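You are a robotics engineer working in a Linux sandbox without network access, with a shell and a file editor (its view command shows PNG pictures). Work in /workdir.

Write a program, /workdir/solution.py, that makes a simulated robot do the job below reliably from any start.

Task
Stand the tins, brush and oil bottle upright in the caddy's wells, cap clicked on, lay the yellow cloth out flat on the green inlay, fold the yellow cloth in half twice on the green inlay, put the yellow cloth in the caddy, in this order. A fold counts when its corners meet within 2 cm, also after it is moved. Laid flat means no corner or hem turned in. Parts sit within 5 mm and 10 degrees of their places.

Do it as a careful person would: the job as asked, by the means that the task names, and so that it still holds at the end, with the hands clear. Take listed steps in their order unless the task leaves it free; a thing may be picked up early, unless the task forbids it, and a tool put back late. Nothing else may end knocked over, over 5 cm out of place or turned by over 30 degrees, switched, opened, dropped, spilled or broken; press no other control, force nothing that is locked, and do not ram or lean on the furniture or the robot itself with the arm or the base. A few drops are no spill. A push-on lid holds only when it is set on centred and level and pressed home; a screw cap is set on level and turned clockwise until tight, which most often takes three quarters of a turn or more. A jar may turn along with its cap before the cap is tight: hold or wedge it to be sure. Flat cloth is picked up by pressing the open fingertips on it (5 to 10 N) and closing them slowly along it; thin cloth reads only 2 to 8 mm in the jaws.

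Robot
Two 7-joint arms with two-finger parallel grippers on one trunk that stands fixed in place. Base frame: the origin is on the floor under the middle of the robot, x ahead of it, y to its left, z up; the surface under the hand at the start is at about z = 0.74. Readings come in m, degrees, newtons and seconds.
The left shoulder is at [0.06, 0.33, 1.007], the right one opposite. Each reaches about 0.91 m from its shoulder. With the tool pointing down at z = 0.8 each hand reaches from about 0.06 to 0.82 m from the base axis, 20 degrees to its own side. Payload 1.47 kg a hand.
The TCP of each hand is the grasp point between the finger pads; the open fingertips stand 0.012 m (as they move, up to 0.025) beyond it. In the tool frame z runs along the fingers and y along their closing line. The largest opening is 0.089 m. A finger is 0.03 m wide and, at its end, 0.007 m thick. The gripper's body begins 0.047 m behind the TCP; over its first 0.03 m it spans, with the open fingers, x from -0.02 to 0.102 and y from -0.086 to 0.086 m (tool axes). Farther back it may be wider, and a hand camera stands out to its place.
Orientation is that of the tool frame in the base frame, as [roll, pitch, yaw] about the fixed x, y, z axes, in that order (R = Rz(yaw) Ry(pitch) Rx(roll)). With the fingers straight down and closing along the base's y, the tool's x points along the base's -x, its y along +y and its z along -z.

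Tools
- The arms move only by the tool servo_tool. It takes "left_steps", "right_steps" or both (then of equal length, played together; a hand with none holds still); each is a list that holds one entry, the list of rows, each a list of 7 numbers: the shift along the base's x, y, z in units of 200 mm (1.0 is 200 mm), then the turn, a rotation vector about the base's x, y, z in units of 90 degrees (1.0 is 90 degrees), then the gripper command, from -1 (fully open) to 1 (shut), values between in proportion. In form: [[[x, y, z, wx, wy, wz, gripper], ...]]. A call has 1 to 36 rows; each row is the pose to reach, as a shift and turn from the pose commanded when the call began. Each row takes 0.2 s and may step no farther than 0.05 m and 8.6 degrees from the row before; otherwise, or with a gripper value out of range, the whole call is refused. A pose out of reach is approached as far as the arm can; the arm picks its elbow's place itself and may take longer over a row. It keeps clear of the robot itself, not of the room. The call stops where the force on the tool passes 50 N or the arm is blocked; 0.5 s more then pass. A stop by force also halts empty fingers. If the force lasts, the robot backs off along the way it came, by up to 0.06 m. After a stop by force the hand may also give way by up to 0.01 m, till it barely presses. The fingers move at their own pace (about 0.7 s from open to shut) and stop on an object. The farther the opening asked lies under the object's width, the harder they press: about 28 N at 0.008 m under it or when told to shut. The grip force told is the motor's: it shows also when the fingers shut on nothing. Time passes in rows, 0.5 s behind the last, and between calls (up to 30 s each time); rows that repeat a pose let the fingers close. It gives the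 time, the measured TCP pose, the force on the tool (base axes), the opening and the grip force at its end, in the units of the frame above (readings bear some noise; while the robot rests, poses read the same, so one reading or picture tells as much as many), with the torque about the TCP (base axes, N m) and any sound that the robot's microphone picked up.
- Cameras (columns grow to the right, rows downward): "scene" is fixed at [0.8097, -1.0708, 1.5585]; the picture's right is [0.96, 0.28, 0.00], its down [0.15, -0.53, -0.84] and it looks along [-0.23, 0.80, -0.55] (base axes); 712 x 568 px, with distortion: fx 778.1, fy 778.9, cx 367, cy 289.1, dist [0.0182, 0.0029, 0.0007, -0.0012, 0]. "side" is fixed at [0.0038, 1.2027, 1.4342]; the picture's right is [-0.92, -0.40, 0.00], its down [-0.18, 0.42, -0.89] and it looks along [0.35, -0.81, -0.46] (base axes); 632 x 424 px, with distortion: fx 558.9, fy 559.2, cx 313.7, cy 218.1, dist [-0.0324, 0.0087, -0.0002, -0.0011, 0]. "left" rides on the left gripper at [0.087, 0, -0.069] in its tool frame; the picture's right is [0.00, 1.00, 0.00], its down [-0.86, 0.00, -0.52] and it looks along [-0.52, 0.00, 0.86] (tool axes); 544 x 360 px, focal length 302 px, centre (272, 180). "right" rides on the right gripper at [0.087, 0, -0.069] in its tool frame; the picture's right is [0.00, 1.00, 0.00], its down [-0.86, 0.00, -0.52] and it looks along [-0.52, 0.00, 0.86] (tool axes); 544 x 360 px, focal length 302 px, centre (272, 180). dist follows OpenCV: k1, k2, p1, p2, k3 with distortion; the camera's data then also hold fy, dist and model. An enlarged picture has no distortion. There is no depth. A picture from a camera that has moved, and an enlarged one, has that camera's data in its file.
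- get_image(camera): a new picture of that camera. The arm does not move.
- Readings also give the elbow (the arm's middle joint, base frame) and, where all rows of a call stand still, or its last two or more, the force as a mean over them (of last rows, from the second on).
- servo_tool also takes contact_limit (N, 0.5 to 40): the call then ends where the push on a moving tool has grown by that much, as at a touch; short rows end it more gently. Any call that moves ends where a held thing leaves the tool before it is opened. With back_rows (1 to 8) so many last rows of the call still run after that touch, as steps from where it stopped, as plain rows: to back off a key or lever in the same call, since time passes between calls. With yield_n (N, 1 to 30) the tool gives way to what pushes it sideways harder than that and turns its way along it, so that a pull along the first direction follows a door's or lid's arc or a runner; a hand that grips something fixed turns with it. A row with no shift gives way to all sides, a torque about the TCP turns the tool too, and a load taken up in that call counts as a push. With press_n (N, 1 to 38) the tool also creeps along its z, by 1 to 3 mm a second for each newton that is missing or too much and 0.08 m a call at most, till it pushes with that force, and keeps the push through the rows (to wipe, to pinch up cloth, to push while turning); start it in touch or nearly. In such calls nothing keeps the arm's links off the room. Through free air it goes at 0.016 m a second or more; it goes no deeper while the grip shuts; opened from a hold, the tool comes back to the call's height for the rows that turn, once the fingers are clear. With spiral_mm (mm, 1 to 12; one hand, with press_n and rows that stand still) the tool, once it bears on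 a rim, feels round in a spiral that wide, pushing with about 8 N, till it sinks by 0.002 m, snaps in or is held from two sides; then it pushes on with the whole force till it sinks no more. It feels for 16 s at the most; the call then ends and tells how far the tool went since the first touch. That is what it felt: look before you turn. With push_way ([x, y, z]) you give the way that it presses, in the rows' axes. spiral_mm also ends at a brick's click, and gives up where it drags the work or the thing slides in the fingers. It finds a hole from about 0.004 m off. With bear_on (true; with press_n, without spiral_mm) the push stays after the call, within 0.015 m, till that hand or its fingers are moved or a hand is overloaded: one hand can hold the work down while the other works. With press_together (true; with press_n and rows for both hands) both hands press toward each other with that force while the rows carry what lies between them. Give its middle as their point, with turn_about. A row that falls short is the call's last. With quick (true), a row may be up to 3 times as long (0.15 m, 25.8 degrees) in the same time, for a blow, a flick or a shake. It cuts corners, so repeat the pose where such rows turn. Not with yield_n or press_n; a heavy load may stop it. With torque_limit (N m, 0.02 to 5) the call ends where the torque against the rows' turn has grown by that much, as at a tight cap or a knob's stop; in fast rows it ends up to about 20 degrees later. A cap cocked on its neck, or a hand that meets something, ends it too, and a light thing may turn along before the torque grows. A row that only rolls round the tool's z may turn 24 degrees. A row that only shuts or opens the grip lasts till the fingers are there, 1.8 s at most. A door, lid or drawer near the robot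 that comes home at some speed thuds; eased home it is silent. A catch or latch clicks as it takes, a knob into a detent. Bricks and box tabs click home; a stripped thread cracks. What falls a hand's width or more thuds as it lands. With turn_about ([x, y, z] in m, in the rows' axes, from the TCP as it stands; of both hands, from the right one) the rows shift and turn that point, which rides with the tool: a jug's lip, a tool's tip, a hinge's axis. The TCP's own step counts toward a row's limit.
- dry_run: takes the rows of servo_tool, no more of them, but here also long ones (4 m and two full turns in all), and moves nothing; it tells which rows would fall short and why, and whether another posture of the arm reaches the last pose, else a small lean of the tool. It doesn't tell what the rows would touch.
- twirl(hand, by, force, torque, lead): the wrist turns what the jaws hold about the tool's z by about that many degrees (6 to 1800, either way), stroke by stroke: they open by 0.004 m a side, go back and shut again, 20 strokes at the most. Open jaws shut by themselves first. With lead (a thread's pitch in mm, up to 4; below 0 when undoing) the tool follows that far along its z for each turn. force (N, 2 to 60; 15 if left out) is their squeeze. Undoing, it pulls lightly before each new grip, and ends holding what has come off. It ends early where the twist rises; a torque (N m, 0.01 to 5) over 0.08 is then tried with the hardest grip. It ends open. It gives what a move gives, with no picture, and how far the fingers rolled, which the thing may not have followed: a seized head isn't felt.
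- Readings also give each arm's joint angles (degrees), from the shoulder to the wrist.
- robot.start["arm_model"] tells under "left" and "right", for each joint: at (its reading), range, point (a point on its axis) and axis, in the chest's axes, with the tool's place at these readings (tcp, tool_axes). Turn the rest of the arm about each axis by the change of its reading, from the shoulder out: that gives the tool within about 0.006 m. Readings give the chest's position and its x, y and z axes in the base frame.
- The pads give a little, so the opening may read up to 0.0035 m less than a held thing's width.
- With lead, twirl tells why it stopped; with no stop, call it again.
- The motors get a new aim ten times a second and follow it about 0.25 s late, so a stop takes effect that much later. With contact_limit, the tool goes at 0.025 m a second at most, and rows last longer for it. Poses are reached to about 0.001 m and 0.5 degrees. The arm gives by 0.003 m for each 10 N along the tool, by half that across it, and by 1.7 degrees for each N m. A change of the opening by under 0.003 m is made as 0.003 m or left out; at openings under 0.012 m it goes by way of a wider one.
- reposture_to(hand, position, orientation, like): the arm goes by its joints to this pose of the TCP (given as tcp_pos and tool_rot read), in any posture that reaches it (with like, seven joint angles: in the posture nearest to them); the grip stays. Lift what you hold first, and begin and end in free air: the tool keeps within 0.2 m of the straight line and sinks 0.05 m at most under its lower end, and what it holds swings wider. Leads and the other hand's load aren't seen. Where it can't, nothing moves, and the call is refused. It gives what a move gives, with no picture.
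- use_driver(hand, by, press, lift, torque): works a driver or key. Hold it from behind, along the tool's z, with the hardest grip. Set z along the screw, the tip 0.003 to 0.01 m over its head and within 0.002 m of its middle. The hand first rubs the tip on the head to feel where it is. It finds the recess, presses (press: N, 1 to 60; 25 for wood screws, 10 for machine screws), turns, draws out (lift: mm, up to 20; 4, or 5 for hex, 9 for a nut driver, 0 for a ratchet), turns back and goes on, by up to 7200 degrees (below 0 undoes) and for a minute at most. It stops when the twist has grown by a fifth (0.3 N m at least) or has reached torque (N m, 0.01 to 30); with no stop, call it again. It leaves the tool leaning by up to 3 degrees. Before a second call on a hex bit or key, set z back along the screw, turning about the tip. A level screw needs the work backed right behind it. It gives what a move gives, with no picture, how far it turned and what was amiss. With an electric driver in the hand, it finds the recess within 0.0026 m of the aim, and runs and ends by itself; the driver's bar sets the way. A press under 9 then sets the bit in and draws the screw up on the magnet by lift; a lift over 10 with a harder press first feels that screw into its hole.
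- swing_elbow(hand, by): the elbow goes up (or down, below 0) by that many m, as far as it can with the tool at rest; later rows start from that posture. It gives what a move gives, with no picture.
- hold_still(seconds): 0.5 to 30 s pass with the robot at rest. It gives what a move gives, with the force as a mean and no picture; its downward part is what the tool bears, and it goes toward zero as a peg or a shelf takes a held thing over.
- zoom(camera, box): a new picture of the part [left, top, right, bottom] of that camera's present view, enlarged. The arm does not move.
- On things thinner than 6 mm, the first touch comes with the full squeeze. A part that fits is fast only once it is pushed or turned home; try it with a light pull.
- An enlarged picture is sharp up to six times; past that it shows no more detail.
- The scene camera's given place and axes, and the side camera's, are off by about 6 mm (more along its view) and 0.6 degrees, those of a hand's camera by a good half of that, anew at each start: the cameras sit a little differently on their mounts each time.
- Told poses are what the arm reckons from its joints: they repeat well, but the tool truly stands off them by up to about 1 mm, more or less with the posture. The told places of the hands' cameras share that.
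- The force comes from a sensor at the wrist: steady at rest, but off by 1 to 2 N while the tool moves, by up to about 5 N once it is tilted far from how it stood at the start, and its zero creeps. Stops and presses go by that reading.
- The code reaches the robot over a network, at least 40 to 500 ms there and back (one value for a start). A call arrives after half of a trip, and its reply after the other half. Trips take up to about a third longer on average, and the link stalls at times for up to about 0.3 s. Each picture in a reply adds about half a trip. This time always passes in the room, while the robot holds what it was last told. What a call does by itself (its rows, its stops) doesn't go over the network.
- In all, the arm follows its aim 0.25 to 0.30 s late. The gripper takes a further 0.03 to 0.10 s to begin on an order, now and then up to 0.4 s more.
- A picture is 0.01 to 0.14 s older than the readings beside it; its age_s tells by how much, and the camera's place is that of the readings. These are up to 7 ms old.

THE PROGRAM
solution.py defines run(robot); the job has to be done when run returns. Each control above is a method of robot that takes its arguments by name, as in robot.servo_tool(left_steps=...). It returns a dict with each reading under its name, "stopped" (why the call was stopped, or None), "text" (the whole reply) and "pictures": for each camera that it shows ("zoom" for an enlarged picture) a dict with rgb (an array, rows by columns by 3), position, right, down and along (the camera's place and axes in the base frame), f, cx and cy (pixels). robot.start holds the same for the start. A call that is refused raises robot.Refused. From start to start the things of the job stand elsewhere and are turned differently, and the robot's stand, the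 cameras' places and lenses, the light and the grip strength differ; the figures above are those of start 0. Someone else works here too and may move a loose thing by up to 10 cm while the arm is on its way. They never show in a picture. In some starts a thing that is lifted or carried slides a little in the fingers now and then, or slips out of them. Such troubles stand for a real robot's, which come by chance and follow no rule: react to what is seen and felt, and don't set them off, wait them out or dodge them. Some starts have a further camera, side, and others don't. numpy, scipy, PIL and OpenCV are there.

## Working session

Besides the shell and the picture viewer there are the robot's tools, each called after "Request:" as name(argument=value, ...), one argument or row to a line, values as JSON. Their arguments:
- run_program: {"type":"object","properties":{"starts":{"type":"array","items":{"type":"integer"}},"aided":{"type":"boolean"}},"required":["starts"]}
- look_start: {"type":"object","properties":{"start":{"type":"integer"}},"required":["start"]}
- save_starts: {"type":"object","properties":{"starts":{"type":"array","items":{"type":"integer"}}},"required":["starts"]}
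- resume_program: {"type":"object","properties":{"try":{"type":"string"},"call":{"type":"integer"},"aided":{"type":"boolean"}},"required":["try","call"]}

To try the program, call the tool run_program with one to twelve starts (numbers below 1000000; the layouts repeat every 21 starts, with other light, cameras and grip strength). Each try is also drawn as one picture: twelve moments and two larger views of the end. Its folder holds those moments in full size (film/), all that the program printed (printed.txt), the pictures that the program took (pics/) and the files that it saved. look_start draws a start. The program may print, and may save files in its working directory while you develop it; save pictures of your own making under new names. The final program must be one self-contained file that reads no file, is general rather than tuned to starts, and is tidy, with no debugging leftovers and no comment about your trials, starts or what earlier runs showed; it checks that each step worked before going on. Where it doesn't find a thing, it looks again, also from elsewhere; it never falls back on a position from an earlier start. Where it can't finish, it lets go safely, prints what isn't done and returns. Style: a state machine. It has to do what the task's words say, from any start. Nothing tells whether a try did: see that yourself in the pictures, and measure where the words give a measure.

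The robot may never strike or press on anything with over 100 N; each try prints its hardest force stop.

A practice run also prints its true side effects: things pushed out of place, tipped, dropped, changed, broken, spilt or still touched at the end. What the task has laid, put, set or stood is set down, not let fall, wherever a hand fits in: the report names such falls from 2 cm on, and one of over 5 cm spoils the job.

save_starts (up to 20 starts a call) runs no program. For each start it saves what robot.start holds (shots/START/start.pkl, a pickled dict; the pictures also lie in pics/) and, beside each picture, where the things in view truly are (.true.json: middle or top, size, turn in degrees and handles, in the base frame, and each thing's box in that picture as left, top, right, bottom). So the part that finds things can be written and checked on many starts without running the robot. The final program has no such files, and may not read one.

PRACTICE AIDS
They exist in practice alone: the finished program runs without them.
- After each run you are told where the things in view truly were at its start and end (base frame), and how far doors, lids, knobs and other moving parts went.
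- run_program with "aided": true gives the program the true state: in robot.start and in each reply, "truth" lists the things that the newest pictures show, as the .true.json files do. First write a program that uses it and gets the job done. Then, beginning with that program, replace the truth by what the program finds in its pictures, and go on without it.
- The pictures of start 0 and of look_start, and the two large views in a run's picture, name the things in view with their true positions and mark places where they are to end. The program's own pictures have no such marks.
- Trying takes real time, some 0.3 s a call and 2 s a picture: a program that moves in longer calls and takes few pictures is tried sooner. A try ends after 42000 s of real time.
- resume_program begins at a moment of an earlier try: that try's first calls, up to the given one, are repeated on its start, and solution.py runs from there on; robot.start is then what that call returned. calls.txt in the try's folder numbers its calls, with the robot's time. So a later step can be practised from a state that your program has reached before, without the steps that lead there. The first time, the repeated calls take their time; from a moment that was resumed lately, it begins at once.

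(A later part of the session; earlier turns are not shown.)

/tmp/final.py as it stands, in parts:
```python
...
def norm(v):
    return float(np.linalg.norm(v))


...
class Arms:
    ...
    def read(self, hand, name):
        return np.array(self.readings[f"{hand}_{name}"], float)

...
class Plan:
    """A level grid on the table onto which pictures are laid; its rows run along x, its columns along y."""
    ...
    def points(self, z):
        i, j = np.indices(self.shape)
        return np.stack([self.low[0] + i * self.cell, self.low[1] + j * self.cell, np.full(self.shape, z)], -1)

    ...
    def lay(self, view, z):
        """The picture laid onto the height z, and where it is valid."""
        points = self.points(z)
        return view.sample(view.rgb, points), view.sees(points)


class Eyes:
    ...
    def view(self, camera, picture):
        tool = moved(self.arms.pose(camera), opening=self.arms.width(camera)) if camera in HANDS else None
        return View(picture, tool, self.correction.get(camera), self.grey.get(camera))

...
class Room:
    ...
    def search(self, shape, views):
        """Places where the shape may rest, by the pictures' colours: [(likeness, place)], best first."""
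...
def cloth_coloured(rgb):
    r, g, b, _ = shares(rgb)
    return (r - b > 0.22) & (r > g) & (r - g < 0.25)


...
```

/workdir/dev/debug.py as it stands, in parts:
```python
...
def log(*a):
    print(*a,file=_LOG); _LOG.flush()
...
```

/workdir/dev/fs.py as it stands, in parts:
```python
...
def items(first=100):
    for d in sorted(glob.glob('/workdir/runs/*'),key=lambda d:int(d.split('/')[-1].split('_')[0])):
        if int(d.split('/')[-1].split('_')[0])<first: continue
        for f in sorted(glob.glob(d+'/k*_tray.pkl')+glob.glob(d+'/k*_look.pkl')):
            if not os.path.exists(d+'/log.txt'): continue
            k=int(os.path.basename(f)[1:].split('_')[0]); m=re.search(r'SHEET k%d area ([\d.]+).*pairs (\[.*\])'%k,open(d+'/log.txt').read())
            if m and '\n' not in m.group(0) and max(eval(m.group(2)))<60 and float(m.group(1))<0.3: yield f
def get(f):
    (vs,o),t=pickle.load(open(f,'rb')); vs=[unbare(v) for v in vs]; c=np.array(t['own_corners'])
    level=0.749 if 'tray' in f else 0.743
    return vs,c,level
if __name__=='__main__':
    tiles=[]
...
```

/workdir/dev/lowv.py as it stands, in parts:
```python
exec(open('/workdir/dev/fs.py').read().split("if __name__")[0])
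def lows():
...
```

View /tmp/a.png

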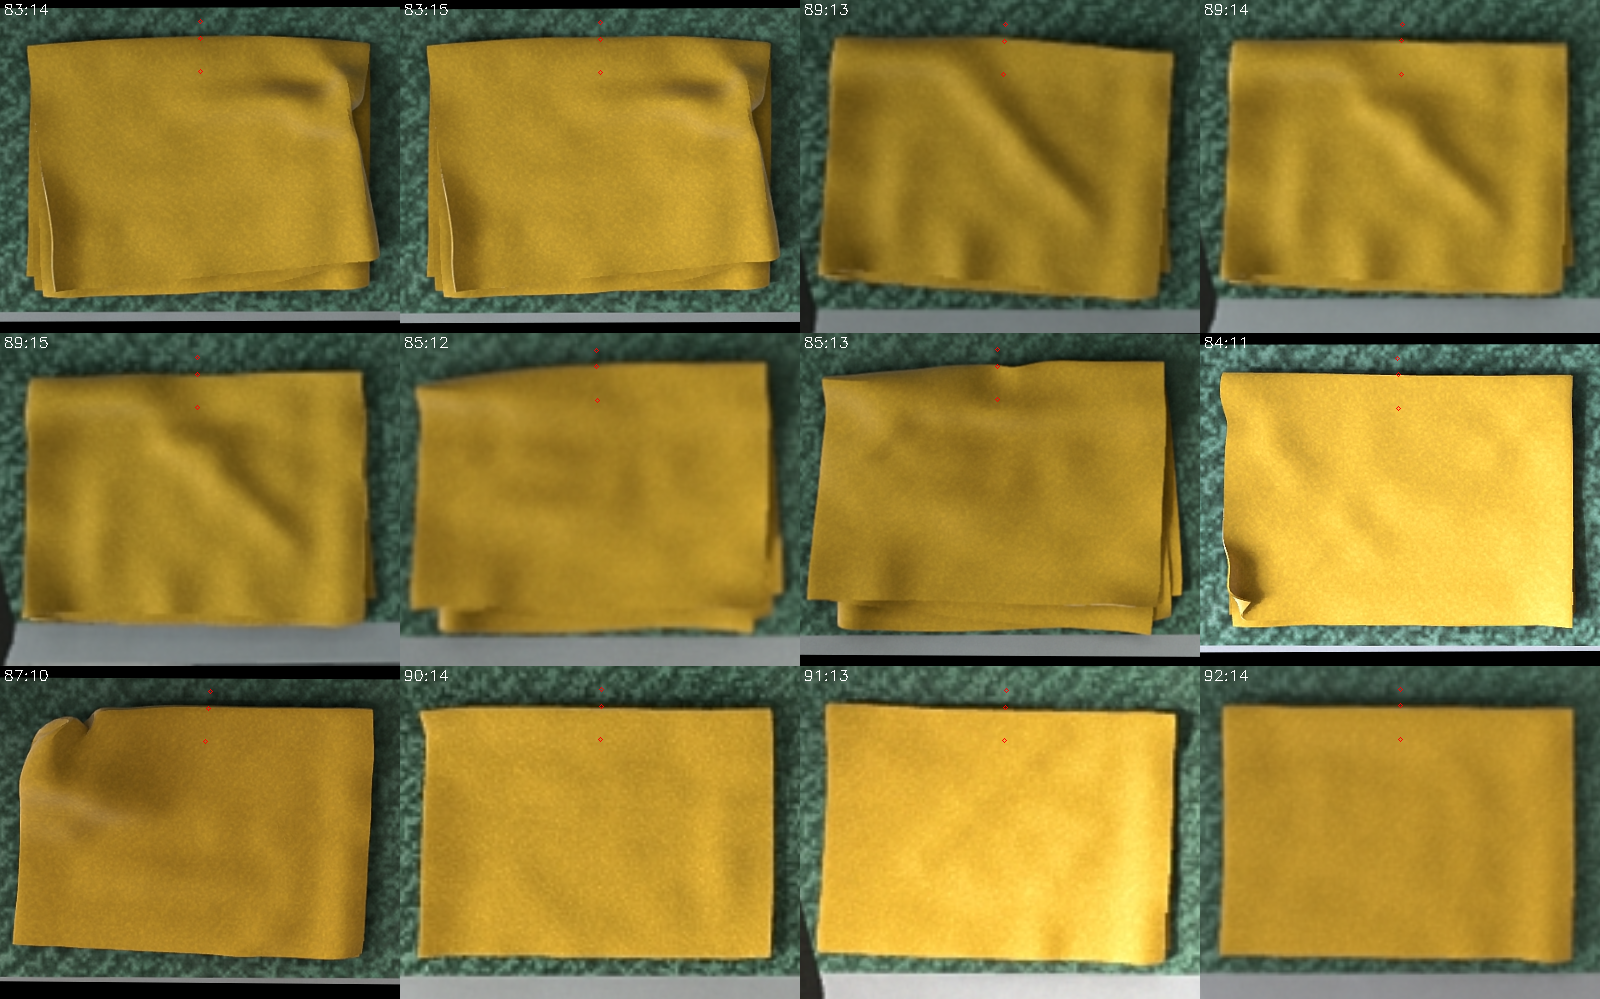

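```bash
cd /workdir && cat src/20_camera.py && sed -n 1,123p src/55_scout.py
```

```text
# ----------------------------------------------------------------------------
# Pictures
# ----------------------------------------------------------------------------

class View:
    """A picture together with the place of its camera."""

    def __init__(self, picture, tool=None, correction=None, grey=None):
        self.rgb = np.ascontiguousarray(picture["rgb"])
        self.grey = usual_grey(self.rgb) if grey is None else grey
        self.position = np.array(picture["position"], float)
        self.axes = np.array([picture["right"], picture["down"], picture["along"]], float).T
        self.focal = np.array([picture["f"], picture.get("fy", picture["f"])], float)
        self.centre = np.array([picture["cx"], picture["cy"]], float) - 0.5
        self.distortion = np.array(picture.get("dist", np.zeros(5)), float)
        self.tool = tool
        self.told = self.position, self.axes
        if correction is not None:
            self.correct(correction)

    def correct(self, correction):
        """Applies a shift and a turn, both in the camera's own axes, to its told place."""
        position, frame = self.told
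        self.position = position + frame @ correction[:3]
        self.axes = frame @ Rotation.from_rotvec(correction[3:6]).as_matrix()

    def project(self, points):
        local = (np.asarray(points, float) - self.position) @ self.axes
        xy = local[..., :2] / np.maximum(local[..., 2:], 1e-4)
        if self.distortion.any():
            k1, k2, p1, p2, k3 = self.distortion
            x, y = np.clip(xy[..., 0], -1.2, 1.2), np.clip(xy[..., 1], -1.2, 1.2)
            r2 = x * x + y * y
            radial = 1 + r2 * (k1 + r2 * (k2 + r2 * k3))
            xy = np.stack([x * radial + 2 * p1 * x * y + p2 * (r2 + 2 * x * x),
                           y * radial + p1 * (r2 + 2 * y * y) + 2 * p2 * x * y], -1)
        return xy * self.focal + self.centre

    def rays(self, pixels):
        xy = (np.asarray(pixels, float) - self.centre) / self.focal
        if self.distortion.any():
            xy = cv2.undistortPoints(xy.reshape(-1, 1, 2), np.eye(3), self.distortion).reshape(xy.shape)
        return np.concatenate([xy, np.ones_like(xy[..., :1])], -1) @ self.axes.T

    def on_level(self, pixels, z):
        """Where the pixels' rays meet the height z."""
        rays = self.rays(pixels)
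        return self.position + rays * ((z - self.position[2]) / np.minimum(rays[..., 2:], -1e-3))

    def shows(self, points, margin=0):
        u = self.project(points)
        height, width = self.rgb.shape[:2]
        return ((u[..., 0] > margin) & (u[..., 0] < width - 1 - margin)
                & (u[..., 1] > margin) & (u[..., 1] < height - 1 - margin))

    def sees(self, points):
        """Which points are in the picture and not behind the camera's own fingers."""
        return self.shows(points, 3) & (self.sample(self.clear, points) > 0.99)

    def sample(self, image, points):
        """The values of an image of this view's size where the points appear."""
        u = np.clip(self.project(points), -9, 9999).astype(np.float32)
        if u.ndim == 2:
            u = np.vstack([u, [(0, 0)]]).astype(np.float32)[None]
            return cv2.remap(image, u, None, cv2.INTER_LINEAR)[0, :-1]
        return cv2.remap(image, u, None, cv2.INTER_LINEAR)

    def tones(self):
        return cv2.GaussianBlur(self.rgb.astype(np.float32), (0, 0), 0.9) / np.float32(self.rgb.mean() + 10)

    def colours(self):
        """How far each pixel is of each named colour (0 to 1), with the table's colour taken as grey."""
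        r, g, b, light = shares(self.rgb * (100 / self.grey))
        light = light / 100
        plain = ramp(np.abs(r - g), 0.07, 0.04) * ramp(np.abs(r - b - 0.02), 0.1, 0.06)
        glaring = ramp(self.rgb[..., 0].astype(np.float32), 240, 252) * ramp(r - b, 0.03, 0.08)
        maps = {"red": ramp(r - g, 0.15, 0.25),
                "yellow": np.maximum(ramp(r - b, 0.1, 0.2) * ramp(r - g, -0.02, 0.03), glaring) * ramp(r - g, 0.22, 0.16),
                "cream": plain * ramp(light + 8 * (r - b), 1.45, 1.95),
                "black": plain * ramp(light, 0.75, 0.5),
                "steel": plain * ramp(light, 0.5, 0.8),
                "tan": ramp(r - b, 0.05, 0.1) * ramp(r - b, 0.28, 0.22) * ramp(r - g, 0.0, 0.03),
                "blue": ramp(b - r, 0.12, 0.2) * ramp(b - g, 0.05, 0.11),
                "teal": ramp(b - r, 0.06, 0.11) * ramp(g - r, 0.04, 0.08) * ramp(b - g, 0.08, 0.05),
                "green": ramp(g - r, 0.03, 0.08) * ramp(g - b, 0.015, 0.045)}
        return {name: (image * self.clear).astype(np.float32) for name, image in maps.items()}

    def clear(self):
        """1 in the picture, but 0 where a hand camera's own fingers may hide the room."""
        mask = np.zeros(self.rgb.shape[:2], np.uint8)
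        if self.tool is not None:
            half, tip = self.tool[6] / 2, tip_length(self.tool[6])
            for s in (-1, 1):
                for ys, zs in (((half - 0.003, half + 0.014), (tip + 0.002, -0.03)),
                               ((half - 0.003, half + 0.035), (tip - 0.036, -0.055))):
                    box = np.array([(x, s * y, z) for x in (-0.018, 0.018) for y in ys for z in zs])
                    u = self.project(self.tool[:3] + box @ axes(self.tool).T)
                    cv2.fillConvexPoly(mask, cv2.convexHull(np.round(u).astype(np.int32)), 1)
        return 1 - cv2.dilate(mask, disc(1)).astype(np.float32)


class Plan:
    """A level grid on the table onto which pictures are laid; its rows run along x, its columns along y."""

    def __init__(self, low, high, cell):
        self.low, self.cell = np.array(low, float), cell
        self.shape = tuple(np.round((np.array(high) - self.low) / cell).astype(int))

    def points(self, z):
        i, j = np.indices(self.shape)
        return np.stack([self.low[0] + i * self.cell, self.low[1] + j * self.cell, np.full(self.shape, z)], -1)

    def place(self, index):
        return self.low + np.asarray(index, float) * self.cell

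    def index(self, xy):
        return (np.asarray(xy, float)[..., :2] - self.low) / self.cell

    def value(self, image, xy):
        index = np.moveaxis(np.atleast_2d(self.index(xy)), -1, 0)
        return ndimage.map_coordinates(np.asarray(image, np.float32), index, order=1)

    def lay(self, view, z):
        """The picture laid onto the height z, and where it is valid."""
        points = self.points(z)
        return view.sample(view.rgb, points), view.sees(points)


class Eyes:
    """Takes pictures, with each camera's mounting error taken out as far as it is known."""

    def __init__(self, arms):
        self.arms = arms
        self.correction = {}
        self.grey = {}

    def view(self, camera, picture):
        tool = moved(self.arms.pose(camera), opening=self.arms.width(camera)) if camera in HANDS else None
        return View(picture, tool, self.correction.get(camera), self.grey.get(camera))

    def look(self, camera):
        return self.view(camera, self.arms.call("get_image", camera=camera)["pictures"][camera])

    def zoom(self, camera, whole, points):
        """An enlarged picture of the part of the view `whole` that holds the points."""
        height, width = whole.rgb.shape[:2]
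        u = whole.project(points)
        size = np.clip(max(np.ptp(u[:, 0]) / width, np.ptp(u[:, 1]) / height), 1 / 6, 1)
        half = size * np.array([width, height]) / 2
        middle = np.clip((u.min(0) + u.max(0)) / 2, half, np.array([width, height]) - half)
        box = [int(round(v)) for v in (*(middle - half), *(middle + half))]
        return self.view(camera, self.arms.call("zoom", camera=camera, box=box)["pictures"]["zoom"])


def viewing(target, distance, face=0.0, slant=0.0, opening=WIDE):
    """The hand pose whose camera looks at the target; with no slant it looks straight down,
    with a positive one it stands off to the camera's side of the hand."""
    q = pose((0, 0, 0), face, 31.1 - slant, opening)
    frame = axes(q)
    along = frame @ np.array([-0.517, 0.0, 0.856])
    q[:3] = np.asarray(target, float) - distance * along - frame @ CAMERA_MOUNT
    return q


def shares(rgb, blur=0.8):
    """Each colour's share of a pixel's brightness, and that brightness."""
    image = cv2.GaussianBlur(rgb.astype(np.float32), (0, 0), blur) if blur else rgb.astype(np.float32)
    total = image.sum(-1) + 6
    return image[..., 0] / total, image[..., 1] / total, image[..., 2] / total, total / 3


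def ramp(x, low, high):
    return np.clip((x - low) / (high - low), 0, 1)


def usual_grey(rgb):
    """The middle colour of a picture's paler, nearly colourless pixels."""
    r, g, b, light = shares(rgb)
    tint = np.abs(r - g) + np.abs(b - g) + (light < np.percentile(light, 30))
    return np.maximum(np.median(rgb[tint <= np.percentile(tint, 25)], axis=0), 1.0)


def pieces(mask, least=1):
    """The connected pieces of a mask, largest first."""
    count, labels, stats, _ = cv2.connectedComponentsWithStats(mask.astype(np.uint8))
    order = sorted(range(1, count), key=lambda k: -stats[k, cv2.CC_STAT_AREA])
    return [labels == k for k in order[:12] if stats[k, cv2.CC_STAT_AREA] >= least]


def disc(radius):
    return cv2.getStructuringElement(cv2.MORPH_ELLIPSE, (2 * radius + 1, 2 * radius + 1))


def opened(mask, radius):
    return cv2.morphologyEx(mask.astype(np.uint8), cv2.MORPH_OPEN, disc(radius)) > 0


def closed(mask, radius):
    return cv2.morphologyEx(mask.astype(np.uint8), cv2.MORPH_CLOSE, disc(radius)) > 0


def outline(mask):
    """The outer border of a mask as (row, column) points."""
    borders, _ = cv2.findContours(mask.astype(np.uint8), cv2.RETR_EXTERNAL, cv2.CHAIN_APPROX_NONE)
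    return max(borders, key=len)[:, 0, ::-1].astype(float)


# ----------------------------------------------------------------------------
# Looking about with the hands' cameras
# ----------------------------------------------------------------------------

class Scout:
    PARKED = {"left": pose((0.36, 0.38, 1.08)), "right": pose((0.36, -0.38, 1.08))}
    LOOKOUTS = (((0.55, -0.27), 90), ((0.47, -0.2), 0), ((0.42, -0.33), -90),
                ((0.5, 0.0), 60), ((0.72, -0.3), 0), ((0.7, 0.0), 20))
    MOUNTING = (0.003, 0.003, 0.006, 0.006, 0.006, 0.006)

    def __init__(self, arms, eyes, room):
        self.arms, self.eyes, self.room = arms, eyes, room

    def way_to(self, goals, height=0.11, via=None):
        """The stations that take one or both hands to poses, over the top of everything on the table."""
        def raised(q):
            return moved(q, UP * max(0, self.room.table + height - lowest(q)))

        starts = {h: self.arms.pose(h) for h in goals}
        stations = [{h: raised(poses[h]) for h in goals} for poses in (starts, via, goals) if poses]
        stations[0] = {h: drawn_in(h, q) for h, q in stations[0].items()}
        way = stations[:1] * 2 if any(stations[0][h][2] > starts[h][2] + 0.005 for h in goals) else []
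        for a, b in zip(stations, stations[1:]):
            count = max(int(max(norm(b[h][:3] - a[h][:3]) / 0.13, norm(b[h][3:6] - a[h][3:6]) / 40)) + 1 for h in goals)
            way += [{h: drawn_in(h, raised(a[h] + (b[h] - a[h]) * k / count)) for h in goals} for k in range(1, count)]
            way += [b]
        if any(stations[-1][h][2] > goals[h][2] for h in goals):
            way += [stations[-1], goals]
        return way

    def travel(self, goals, height=0.11):
        self.arms.go(by_hand(self.way_to(goals, height)))
        for hand, q in goals.items():
            if q[6] == WIDE and lowest(q) > self.room.table + 0.25 and self.arms.is_wound_up(hand):
                self.arms.reposture(hand)

    def park(self, *hands):
        self.travel({h: self.PARKED[h] for h in hands})

    def view_of(self, hand, target, distance, slants=(0, -15, -30), faces=range(-135, 136, 15)):
        """Goes to the handiest pose that looks at the target and takes a picture; None if there is none."""
        now, options = self.arms.pose(hand), []
        for (rank, slant), face in itertools.product(enumerate(slants), faces):
            q = viewing(target, distance, wrap(face), slant)
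            q[2] += max(0, self.room.table + 0.105 - lowest(q))
            options.append((strain(hand, q) + rank + abs(q[3] - now[3]) / 400 + abs(q[3]) / 300, q))
        for _, q in sorted((o for o in options if o[0] < np.inf), key=lambda o: o[0])[:3]:
            try:
                self.travel({hand: q})
            except Trouble:
                continue
            return self.eyes.look(hand)
        return None

    def lookout(self, k):
        xy, face = self.LOOKOUTS[k]
        return self.view_of("right", at(xy, self.room.table), 0.48, (0,), (face, face / 2))

    def find_caddy(self):
        """Looks until the caddy shows by its colour, or else by its edges near where it was last measured;
        returns it with the picture."""
        room, views = self.room, []
        for view in filter(None, map(self.lookout, range(len(self.LOOKOUTS)))):
            caddy = Caddy.find(view, room.table, room.stowed)
            if caddy:
                return caddy, view
            views.append(view)
        for view in views if room.caddy else ():
            caddy, share, _ = room.caddy.fit([view], 0.012, room.stowed)
            if share > 0.45:
                return caddy, view
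        raise Trouble("the caddy was not found")

    def measure_caddy(self):
        """Measures the caddy's place from several sides; the first time, also the table's height
        and the right camera's mounting error."""
        room = self.room
        caddy, first = self.find_caddy()
        views = [self.view_of("right", caddy.point(0, -0.07), 0.27, slants, faces)
                 for slants, faces in (((31, 15), (130, 110)), ((0,), (0,)), ((31, 15), (-130, -110)))]
        views = [first] + [view for view in views if view]
        known = "right" in self.eyes.correction
        spread = None if known else (0.014, 0.014, 0.008, 0.05) + self.MOUNTING
        caddy, share, correction = caddy.fit(views, 0.014, room.stowed, spread)
        log('   caddy', caddy.top, caddy.yaw, share, correction)  #DBG
        if share < 0.5 or len(views) < 3:
            raise Trouble("the views of the caddy do not agree")
        room.set_caddy(caddy)
        if not known:
            room.table = caddy.top[2] - caddy.HEIGHT
            self.adjust("right", correction, views)

    def calibrate_left(self):
        """Learns the left camera's mounting error from views of the caddy."""
        caddy = self.room.caddy
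        faces = outward("left", caddy.top) + np.array([0, -15, 15])
        views = [self.view_of("left", caddy.point(0, 0.03), distance, (-20, -30, -40, -50), faces)
                 for distance in (0.45, 0.3)]
        views = [view for view in views if view]
        if views:
            _, share, correction = caddy.fit(views, 0.014, self.room.stowed, (0.0002,) * 4 + self.MOUNTING)
            log('   left', len(views), share, correction)  #DBG
            if share > 0.3:
                return self.adjust("left", correction, views)
        raise Trouble("the left camera does not find the caddy where the right one did")

    def adjust(self, hand, correction, views):
        """Keeps a camera's mounting error, and the colour that it gives the table beside the caddy."""
        caddy = self.room.caddy
        beside = np.array([caddy.point(x, y, -caddy.HEIGHT) for x in (-0.21, -0.18, -0.155, 0.155, 0.18, 0.21)
                           for y in np.linspace(-0.12, 0.12, 13)])
        samples = [view.sample(view.rgb, beside[view.sees(beside)]) + 1.0 for view in views]
        hues = np.vstack(samples) / np.vstack(samples).mean(1, keepdims=True)
        self.eyes.grey[hand] = np.median(hues, axis=0) * np.median(samples[0].mean(1))
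        self.eyes.correction[hand] = correction

    def caddy_stands(self, view, least=0.45, slack=0.003):
        """Whether the picture shows the caddy where it was measured."""
        caddy, share, _ = self.room.caddy.fit([view], 0.004, self.room.stowed)
        log('   caddy check', np.round((caddy.top - self.room.caddy.top) * 1000, 1), round(caddy.yaw - self.room.caddy.yaw, 2), round(share, 2))  #DBG
        return share > least and norm(caddy.top - self.room.caddy.top) < slack
```

```bash
cd /workdir && sed -i 's/v\.f\//v.focal[0]\//' dev/lowv.py && python3 dev/lowv.py
```

```text
32
```

View /tmp/a.png

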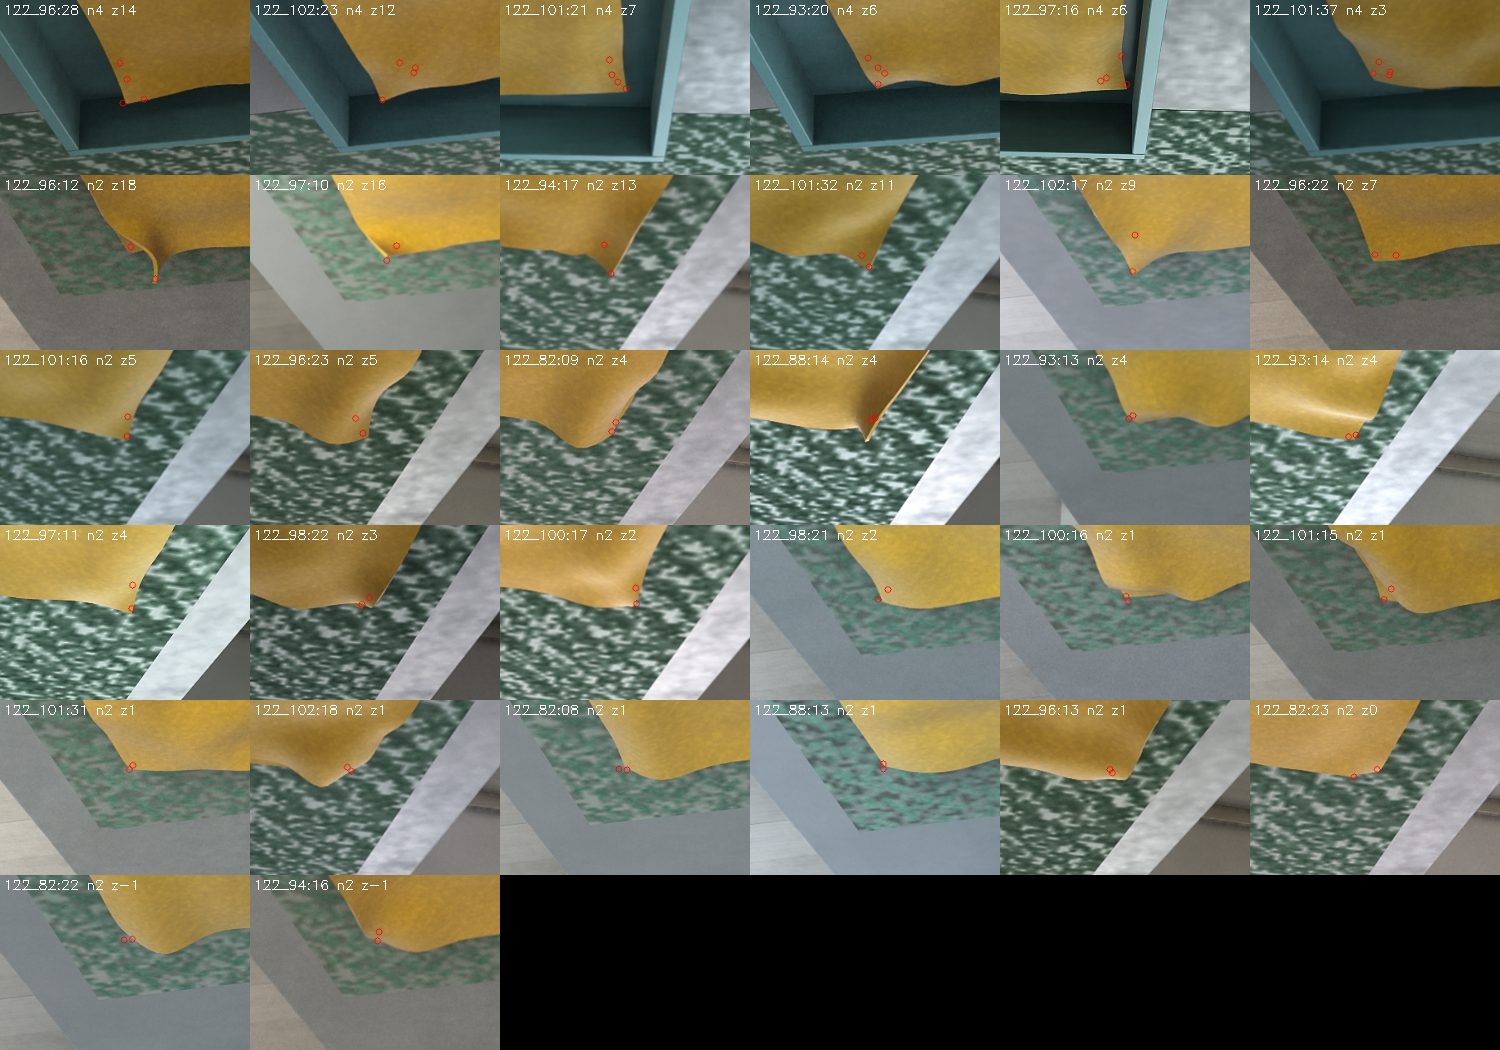

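```bash
cd /workdir && cat dev/flow.py && python3 dev/flow.py '122_*' | cut -c1-900
```

```text
import sys,re,glob,numpy as np
for d in sorted(glob.glob('/workdir/runs/'+sys.argv[1]),key=lambda d:int(d.split('start')[-1])):
    out=[];state=''
    for l in open(d+'/log.txt'):
        t=l.split()
        if not t: continue
        if t[0]=='=====':
            state=t[1]
            m={'settle_cloth':'s','crease_cloth':'K','smooth_cloth':'m','fold_cloth_again':'G','press_cloth':'i','square_cloth':'q','fold_cloth':'F','stow_cloth':'STOW'}.get(state)
            if m: out.append(m)
        if t[0]=='choose': out.append('c')
        if t[0]=='PINCH' and state=='spread_cloth' and t[1] in('3','4','8','9'): out.append('p' if t[1] in '34' else 'f')
        if t[0]=='TAUT': out.append(f'({float(t[1])*100:.0f})')
        if t[0]=='TROUBLE': out.append('!')
        if t[0]=='UNWIND': out.append('U')
        if t[0]=='SHEET':
            s=f' {t[1][1:]}:{float(t[3])*100:.0f}'
            m=re.search(r'pairs (.*)',l)
            if m:
                p=eval(m.group(1))
                if max(p)<120: s+=f'<<{max(p)}>>'
                elif max(p[:2])<60: s+=f'<{p[0]},{p[1]}>'
            out.append(s)
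    print(d.split('start')[-1],''.join(out)[:900])
82 UUU 0:18c(32) 1:74c(31) 2:85c(28)UU 3:100K 4:100c(27) 5:99q 6:100F 7:51<3,6>G 10:25<<15>>U 11:34c(38) 12:52c 13:56c(34) 14:59c(22)U 15:85c(28)U 16:93c(24) 17:93c(26)U 18:100K 19:97c(28) 20:99F 21:51<9,3>GU 24:27<<26>> 25:32c(37) 26:91c(27)UU 27:99
88 UUUUU 0:26 1:28c(39) 2:56 3:50s 4:58c(20) 5:86c(22)U 6:85c(39) 7:91c(27) 8:100K 9:98c(26)U 10:101q 11:101F 12:51<2,12>G 15:27<<45>>U 16:34c(42) 17:45c(48) 18:53c(25) 19:88c(22) 20:90c(24) 21:89 22:29c(26)U 23:55c(31) 24:85c(29) 25:98c(27)UU 26:100KU 27:98c(27) 28:100
93 !U!UU 0:30c(36) 1:55c(23)UU 2:78c(39) 3:92c! 4:46 5:47c(35) 6:66c(24)UUUU 7:81cU 8:80c(23)U 9:100K 10:98c(27) 11:100F 12:51<3,9>G 15:26<<12>>i 16:26<<12>>STOW 17:26<<12>>STOW 18:26<<10>> 21:27<<10>> 22:35c(14)UUU 23:77c(40) 24:89c 25:91c(28) 26:100K 27:99c(27)U 28:101q 29:102FU 30:52<47,15> 31:30c(27) 32:83
94 UU!U!UUUU 0:19c(40) 1:63c(24) 2:83c(22) 3:89c(24) 4:88c(39) 5:91 6:48c(29) 7:43c(30) 8:43c(29) 9:68c(40)U 10:92c(28) 11:99K 12:95c(26) 13:98q 14:98F 15:52<15,6>G 18:26<<15>> 19:31c(44)U 20:49c 21:49c(27)! 22:44s 23:45U 24:34c(34) 25:60c(26) 26:76c(38)U 27:89
95 UU!UU 0:23 1:25c(39) 2:48c(28) 3:75c(27) 4:99K 5:98c(26)U 6:96s 7:98c(25)U 8:97c! 9:60c(13) 10:58c(16)U 11:74c(18) 12:68c(18) 13:74U 14:34c(15) 15:49c(25)U 16:46U 17:33c(31) 18:92c(39) 19:89c(27)U 20:85c(25) 21:95c(39) 22:84c(26)U 23:97c(39) 24:86c(25)U 25:97
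96 U 0:23 1:25c(40) 2:62c(25) 3:75c(21)U 4:89c(38) 5:93c(38) 6:88c(27) 7:98K 8:96c(26)UU 9:101q 10:102F 11:51<21,1>G 14:27<<15>> 15:30c(48)U 16:38c(25) 17:92c(27) 18:100K 19:98c(27)U 20:100FU 21:52<9,6>G 24:26<<17>>i 25:26<<16>>STOW 26:26<<15>> 29:27<<15>> 30:29c(22)U 31:52c(26) 32:58c(29) 33:80c(25) 34:98
97 UU!U 0:18c(21) 1:35c(36) 2:56c(35) 3:50c(29) 4:71c(28) 5:100K 6:97c(26)U 7:101q 8:100FU 9:52<28,10>GU 12:27<<15>>i 13:27<<16>>STOW 14:26<<13>> 17:27<<13>> 18:26<25,22>c(31) 19:31<17,34>c(27) 20:50U 21:33c(29) 22:44c(40)U 23:51c(48) 24:47c(26) 25:98
98 UUU 0:21c(43)U 1:50c(23)UU 2:71c(39) 3:91c(27) 4:100K 5:99c(27) 6:100F 7:53<38,18> 8:44c(39) 9:51c(27)UU 10:39c(27) 11:72c(26) 12:87c(39) 13:93c(28)U 14:100K 15:96c(26) 16:100c(26) 17:101q 18:101q 19:101F 20:52<7,5>GU 23:26<<14>> 24:32c(42) 25:47c(24) 26:89c(39) 27:93c(26) 28:96
99 UU!UU!UU!!UU!UU!!UU!U!!UU!UU!!UU!UU!
100 UU!U!U!!!U!U!!UU 0:21c(22) 1:28c(31) 2:62c(24)U 3:75c(27) 4:100K 5:98c(26) 6:94c(27)! 7:27c(30) 8:46c(26) 9:56c(29) 10:62c(24) 11:92c(26) 12:99K 13:97c(26) 14:99F 15:51<7,8>GUU 18:26<<13>>i 19:26<<14>>STOW 20:26<<13>>STOW 21:26<<13>>STOWU 22:26<<13>>
101 U 0:19c(29) 1:42c(27)UU 2:48c(26) 3:50c(43) 4:50 5:39c(28) 6:68c(32) 7:79c(39) 8:93c(27)UU 9:99K 10:93c(27) 11:100K 12:98c(26)UU 13:98FUU 14:51<10,7>G 17:26<<15>>i 18:26<<15>>STOW 19:26<<12>> 22:27<<12>> 23:32c(40) 24:50c(21) 25:99s 26:99K 27:97c(27)UU 28:101qU 29:101F 30:51<2,11>G 33:26<<10>>i 34:26<<10>>STOW 35:26<<8>> 38:27<<8>> 39:23
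102 UU!U!UU 0:23c(33)U 1:79c(37) 2:79c(21) 3:86c(22) 4:88c(23) 5:89 6:39c(18) 7:42c(26) 8:68c(21) 9:52 10:29c(32) 11:56c(38) 12:95c(26) 13:100K 14:98c(26)U 15:99F 16:51<7,13>G 19:26<<15>>i 20:26<<15>>STOW 21:26<<16>> 24:28<<16>> 25:36c(41)U 26:44c(24) 27:59c(17) 28:75
```

```bash
cd /workdir && cat > dev/tim.py <<'EOF'
import glob,re,sys,collections
T=collections.Counter();N=collections.Counter();S=collections.Counter();C=collections.Counter();K=collections.Counter();KN=collections.Counter()
for d in glob.glob('runs/'+sys.argv[1]):
    st=None;t0=0
    for l in open(d+'/log.txt'):
        if l.startswith('====='): st=l.split()[1]; N[st]+=1
        m=re.match(r'#\d+ (\w+) t=(\S+) real(\d+)',l)
        if m:
            T[st]+=int(m.group(3));C[st]+=1;K[m.group(1)]+=int(m.group(3));KN[m.group(1)]+=1
            if m.group(2)!='None': S[st]+=float(m.group(2))-t0; t0=float(m.group(2))
for s,t in T.most_common(): print(f"{s:20s} n{N[s]:4d} real {t:6d} each {t/N[s]:6.1f} sim each {S[s]/N[s]:5.1f} calls each {C[s]/N[s]:.1f}")
print(sum(T.values()),K,KN)
EOF
python3 dev/tim.py '122_*'; sed -n 1,48p dev/debug.py
```

```text
spread_cloth         n 194 real  33134 each  170.8 sim each  52.5 calls each 24.7
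fold_cloth_again     n  13 real   3479 each  267.6 sim each  82.8 calls each 38.7
fold_cloth           n  15 real   1743 each  116.2 sim each  41.6 calls each 17.3
look_at_cloth        n 282 real   1567 each    5.6 sim each   8.6 calls each 5.5
stow_cloth           n  10 real   1509 each  150.9 sim each  43.2 calls each 21.3
crease_cloth         n  19 real   1366 each   71.9 sim each  31.8 calls each 13.9
take_part            n  95 real    620 each    6.5 sim each  11.3 calls each 6.6
put_part             n  86 real    613 each    7.1 sim each   8.8 calls each 4.4
carry_part           n  92 real    560 each    6.1 sim each   5.1 calls each 3.3
search_part          n  44 real    442 each   10.0 sim each  16.0 calls each 8.4
locate_part          n 108 real    435 each    4.0 sim each   5.7 calls each 3.8
get_ready            n  12 real    220 each   18.3 sim each  28.4 calls each 13.0
square_cloth         n   9 real    151 each   16.8 sim each  12.0 calls each 7.0
press_cloth          n   7 real    148 each   21.1 sim each  12.0 calls each 8.0
check_part           n  68 real    127 each    1.9 sim each   2.3 calls each 3.0
click_cap            n  11 real    118 each   10.7 sim each  13.2 calls each 5.4
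find_inlay           n  11 real    101 each    9.2 sim each  15.5 calls each 7.8
settle_cloth         n   4 real     92 each   23.0 sim each  12.9 calls each 7.0
_chk                 n   6 real     49 each    8.2 sim each  15.6 calls each 10.5
finish               n  12 real     21 each    1.8 sim each   3.8 calls each 1.0
46495 Counter({'servo_tool': 44768, 'get_image': 1059, 'dry_run': 311, 'reposture_to': 194, 'zoom': 163}) Counter({'servo_tool': 7650, 'get_image': 1650, 'zoom': 538, 'dry_run': 412, 'reposture_to': 143})

# ---- development only
import time as _time, pickle as _pickle
_LOG=open('log.txt','w')
def log(*a):
    print(*a,file=_LOG); _LOG.flush()
_call0=Arms.call
_N=[0]; _T0=_time.time(); TRUTH={}
def _call(self,name,**k):
    t=_time.time()
    try: r=_call0(self,name,**k)
    except Trouble as e:
        log('REFUSED',e); raise
    _N[0]+=1
    s=f'#{_N[0]} {name} t={r.get("time_s")} real{_time.time()-t:.0f}'
    if name=='servo_tool':
        s+=' '+str({a:b for a,b in k.items() if 'steps' not in a} or '')
        for h in HANDS:
            if h+'_steps' in k:
                s+=f' n{len(k[h+"_steps"][0])} {h[0].upper()}{np.round(self.pose(h)[:3],4).tolist()}{np.round(self.pose(h)[3:6]).astype(int).tolist()} F{r[h+"_wrist_force"]} w{r[h+"_width"]} g{r[h+"_finger_force"]}'
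        extra=[l for l in r['text'].split('\n') if not l.startswith(('time_s','left_','right_','chest','left joints','right joints'))]
        if extra: s+=' | '+' '.join(extra)[:200]
    elif name=='dry_run': s+=' '+r['text'][:400]
    else: s+=' '+str(k)
    if r.get('truth'):
        for x in r['truth']:
            TRUTH[x['name']+('T' if 'top' in x else '')]=x
    log(s)
    return r
Arms.call=_call
for _x in []: pass
def truth0(robot):
    for x in robot.start.get('truth',[]): TRUTH[x['name']+('T' if 'top' in x else '')]=x
def logcloth(tag=''):
    if 'yellow cloth' not in TRUTH: return None
    t=TRUTH['yellow cloth']; c=np.array(t['own_corners'])
    log('   CLOTH',tag,t['own_corners'],t['lies_open'],t['top_z'],'sides',np.round(np.linalg.norm(c-np.roll(c,-1,0),axis=1),3))
    return c

NAMES={POLISH:'polish tin',WAX:'wax tin',BOTTLE:'oil bottle',CAP:'black bottle cap',BRUSH:'dusting brush'}
def logtruth(shape,place):
    t=TRUTH.get(NAMES[shape])
    if t: log('      vs truth',np.round((place[0]-t['centre'])*1000,1),'truth',t['centre'],t['yaw'],t['tilt'])
_K=[0]
def keep(tag,*things):
    _pickle.dump((things,TRUTH.get('yellow cloth')),open(f'k{_K[0]:02d}_{tag}.pkl','wb')); log('   kept',_K[0],tag); _K[0]+=1
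def bare(v):
    return {k:x for k,x in v.__dict__.items() if k not in ('tones','colours','clear')}
```

```bash
cd /workdir && python3 dev/fs.py 120 look 48
```

```text
48
```

View /tmp/a.png

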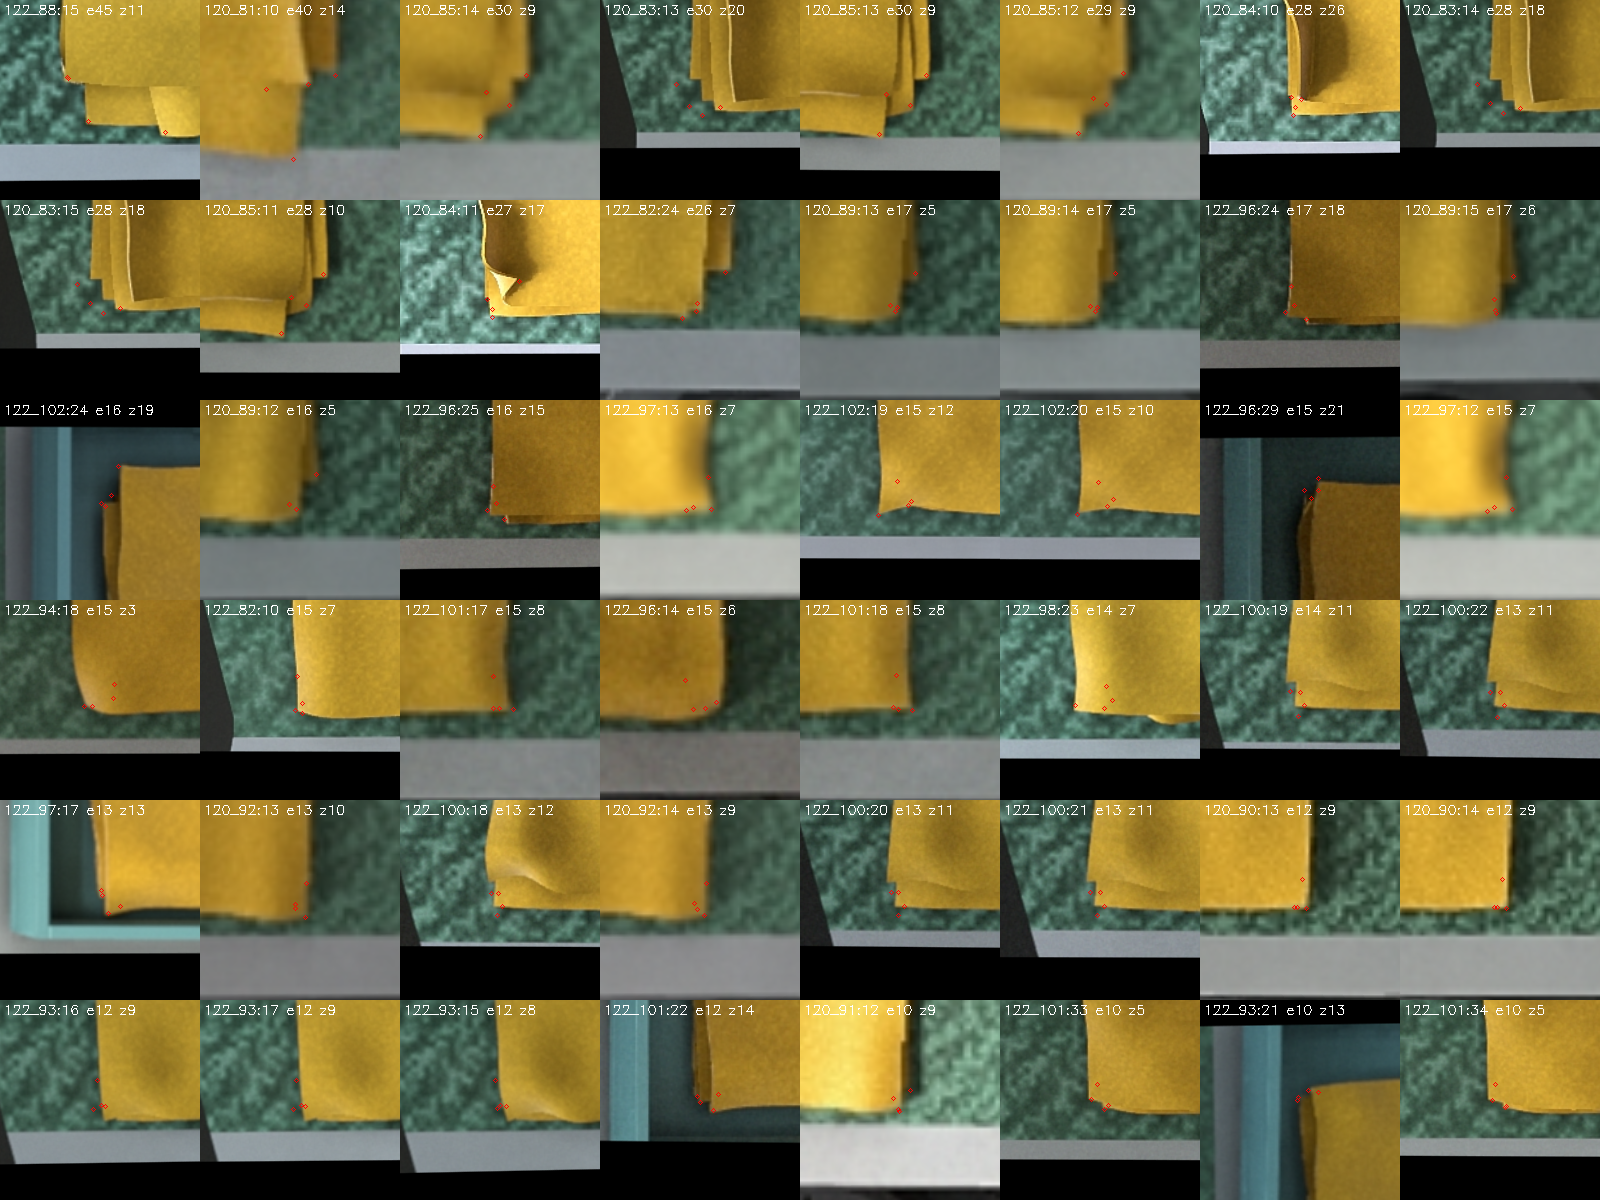

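```bash
cd /workdir && cat > dev/rum.py <<'EOF'
exec(open('/workdir/dev/fs.py').read().split("if __name__")[0])
def rumple(view,corner,level,depth=0.009):
    plan=Plan(corner-0.05,corner+0.05,0.0005)
    pic,seen=plan.lay(view,level)
    mask=ndimage.binary_fill_holes(cloth_coloured(np.clip(pic*(view.grey.mean()/view.grey),0,255))&seen)
    light=np.log(pic[...,:2].astype(np.float32).sum(-1)+1)
    fine=np.abs(cv2.GaussianBlur(light,(0,0),1)-cv2.GaussianBlur(light,(0,0),2.5))
    d=ndimage.distance_transform_edt(mask)*plan.cell; r=np.linalg.norm(plan.points(0)[...,:2]-corner,axis=-1)
    zone=(d>depth)&(r<0.04)
    return (np.sort(fine[zone])[-20] if zone.sum()>100 else -1),np.median(fine[zone]),pic,fine*zone
tiles=[]
for f in sorted(glob.glob('/workdir/runs/12[0-9]_*/k*_look.pkl')+glob.glob('/workdir/runs/12[0-9]_*/k*_corner.pkl')):
    d=os.path.dirname(f);k=int(os.path.basename(f)[1:].split('_')[0])
    if 'look' in f:
        m=re.search(r'SHEET k%d area ([\d.]+).*pairs (\[.*\])'%k,open(d+'/log.txt').read())
        if not m or max(eval(m.group(2))[:2])>32 or float(m.group(1))>0.55: continue
    vs,c,level=get(f)
    if 'corner' in f: v=vs[1];level=0.749
    else:
        v=vs[0]
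        if v.focal[0]<350 or c[:,1].max()<-0.09: continue
    groups=[c] if np.ptp(c,axis=0).max()<0.06 else [c[[0,3]],c[[1,2]]]
    for g in groups:
        e=np.linalg.norm(g[:,None]-g[None],axis=2).max()*1000
        s,med,pic,fine=rumple(v,g[:,:2].mean(0),level)
        im=np.ascontiguousarray(pic[...,::-1]); im[fine>0.02]=(255,0,0); im=np.ascontiguousarray(im[::-1,::-1]); n=f.split('/')
        cv2.putText(im,f"{n[-2].replace('start','')}:{k} n{len(g)} e{e:.0f} z{np.ptp(g[:,2])*1000:.0f}",(3,14),0,0.45,(255,255,255),1)
        cv2.putText(im,f"{s*1000:.0f} / {med*1000:.1f}",(3,30),0,0.45,(255,255,255),1); tiles.append((s,im,e,len(g)))
tiles=sorted(tiles,key=lambda t:-t[0]); print([(round(1000*t[0]),round(t[2]),t[3]) for t in tiles])
tiles=[t[1] for t in tiles][:40]
while len(tiles)%8: tiles.append(0*tiles[0])
cv2.imwrite('/tmp/a.png',np.vstack([np.hstack(tiles[i:i+8]) for i in range(0,len(tiles),8)]))
EOF
python3 dev/rum.py
```

```text
[(223, 27, 4), (208, 28, 4), (202, 28, 4), (196, 30, 4), (180, 30, 4), (128, 22, 2), (116, 28, 4), (76, 13, 4), (70, 28, 4), (47, 13, 4), (44, 13, 4), (42, 25, 2), (40, 14, 4), (40, 13, 4), (33, 17, 4), (32, 16, 4), (31, 9, 2), (30, 15, 4), (28, 14, 4), (28, 10, 4), (28, 16, 4), (28, 10, 4), (28, 7, 4), (28, 15, 4), (28, 6, 2), (27, 9, 4), (27, 5, 2), (27, 6, 2), (27, 15, 4), (27, 13, 4), (27, 10, 4), (27, 5, 2), (26, 8, 4), (26, 12, 4), (26, 15, 4), (24, 15, 4), (23, 12, 4), (23, 12, 4), (22, 12, 4), (21, 7, 2), (19, 2, 2), (19, 3, 2)]
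```

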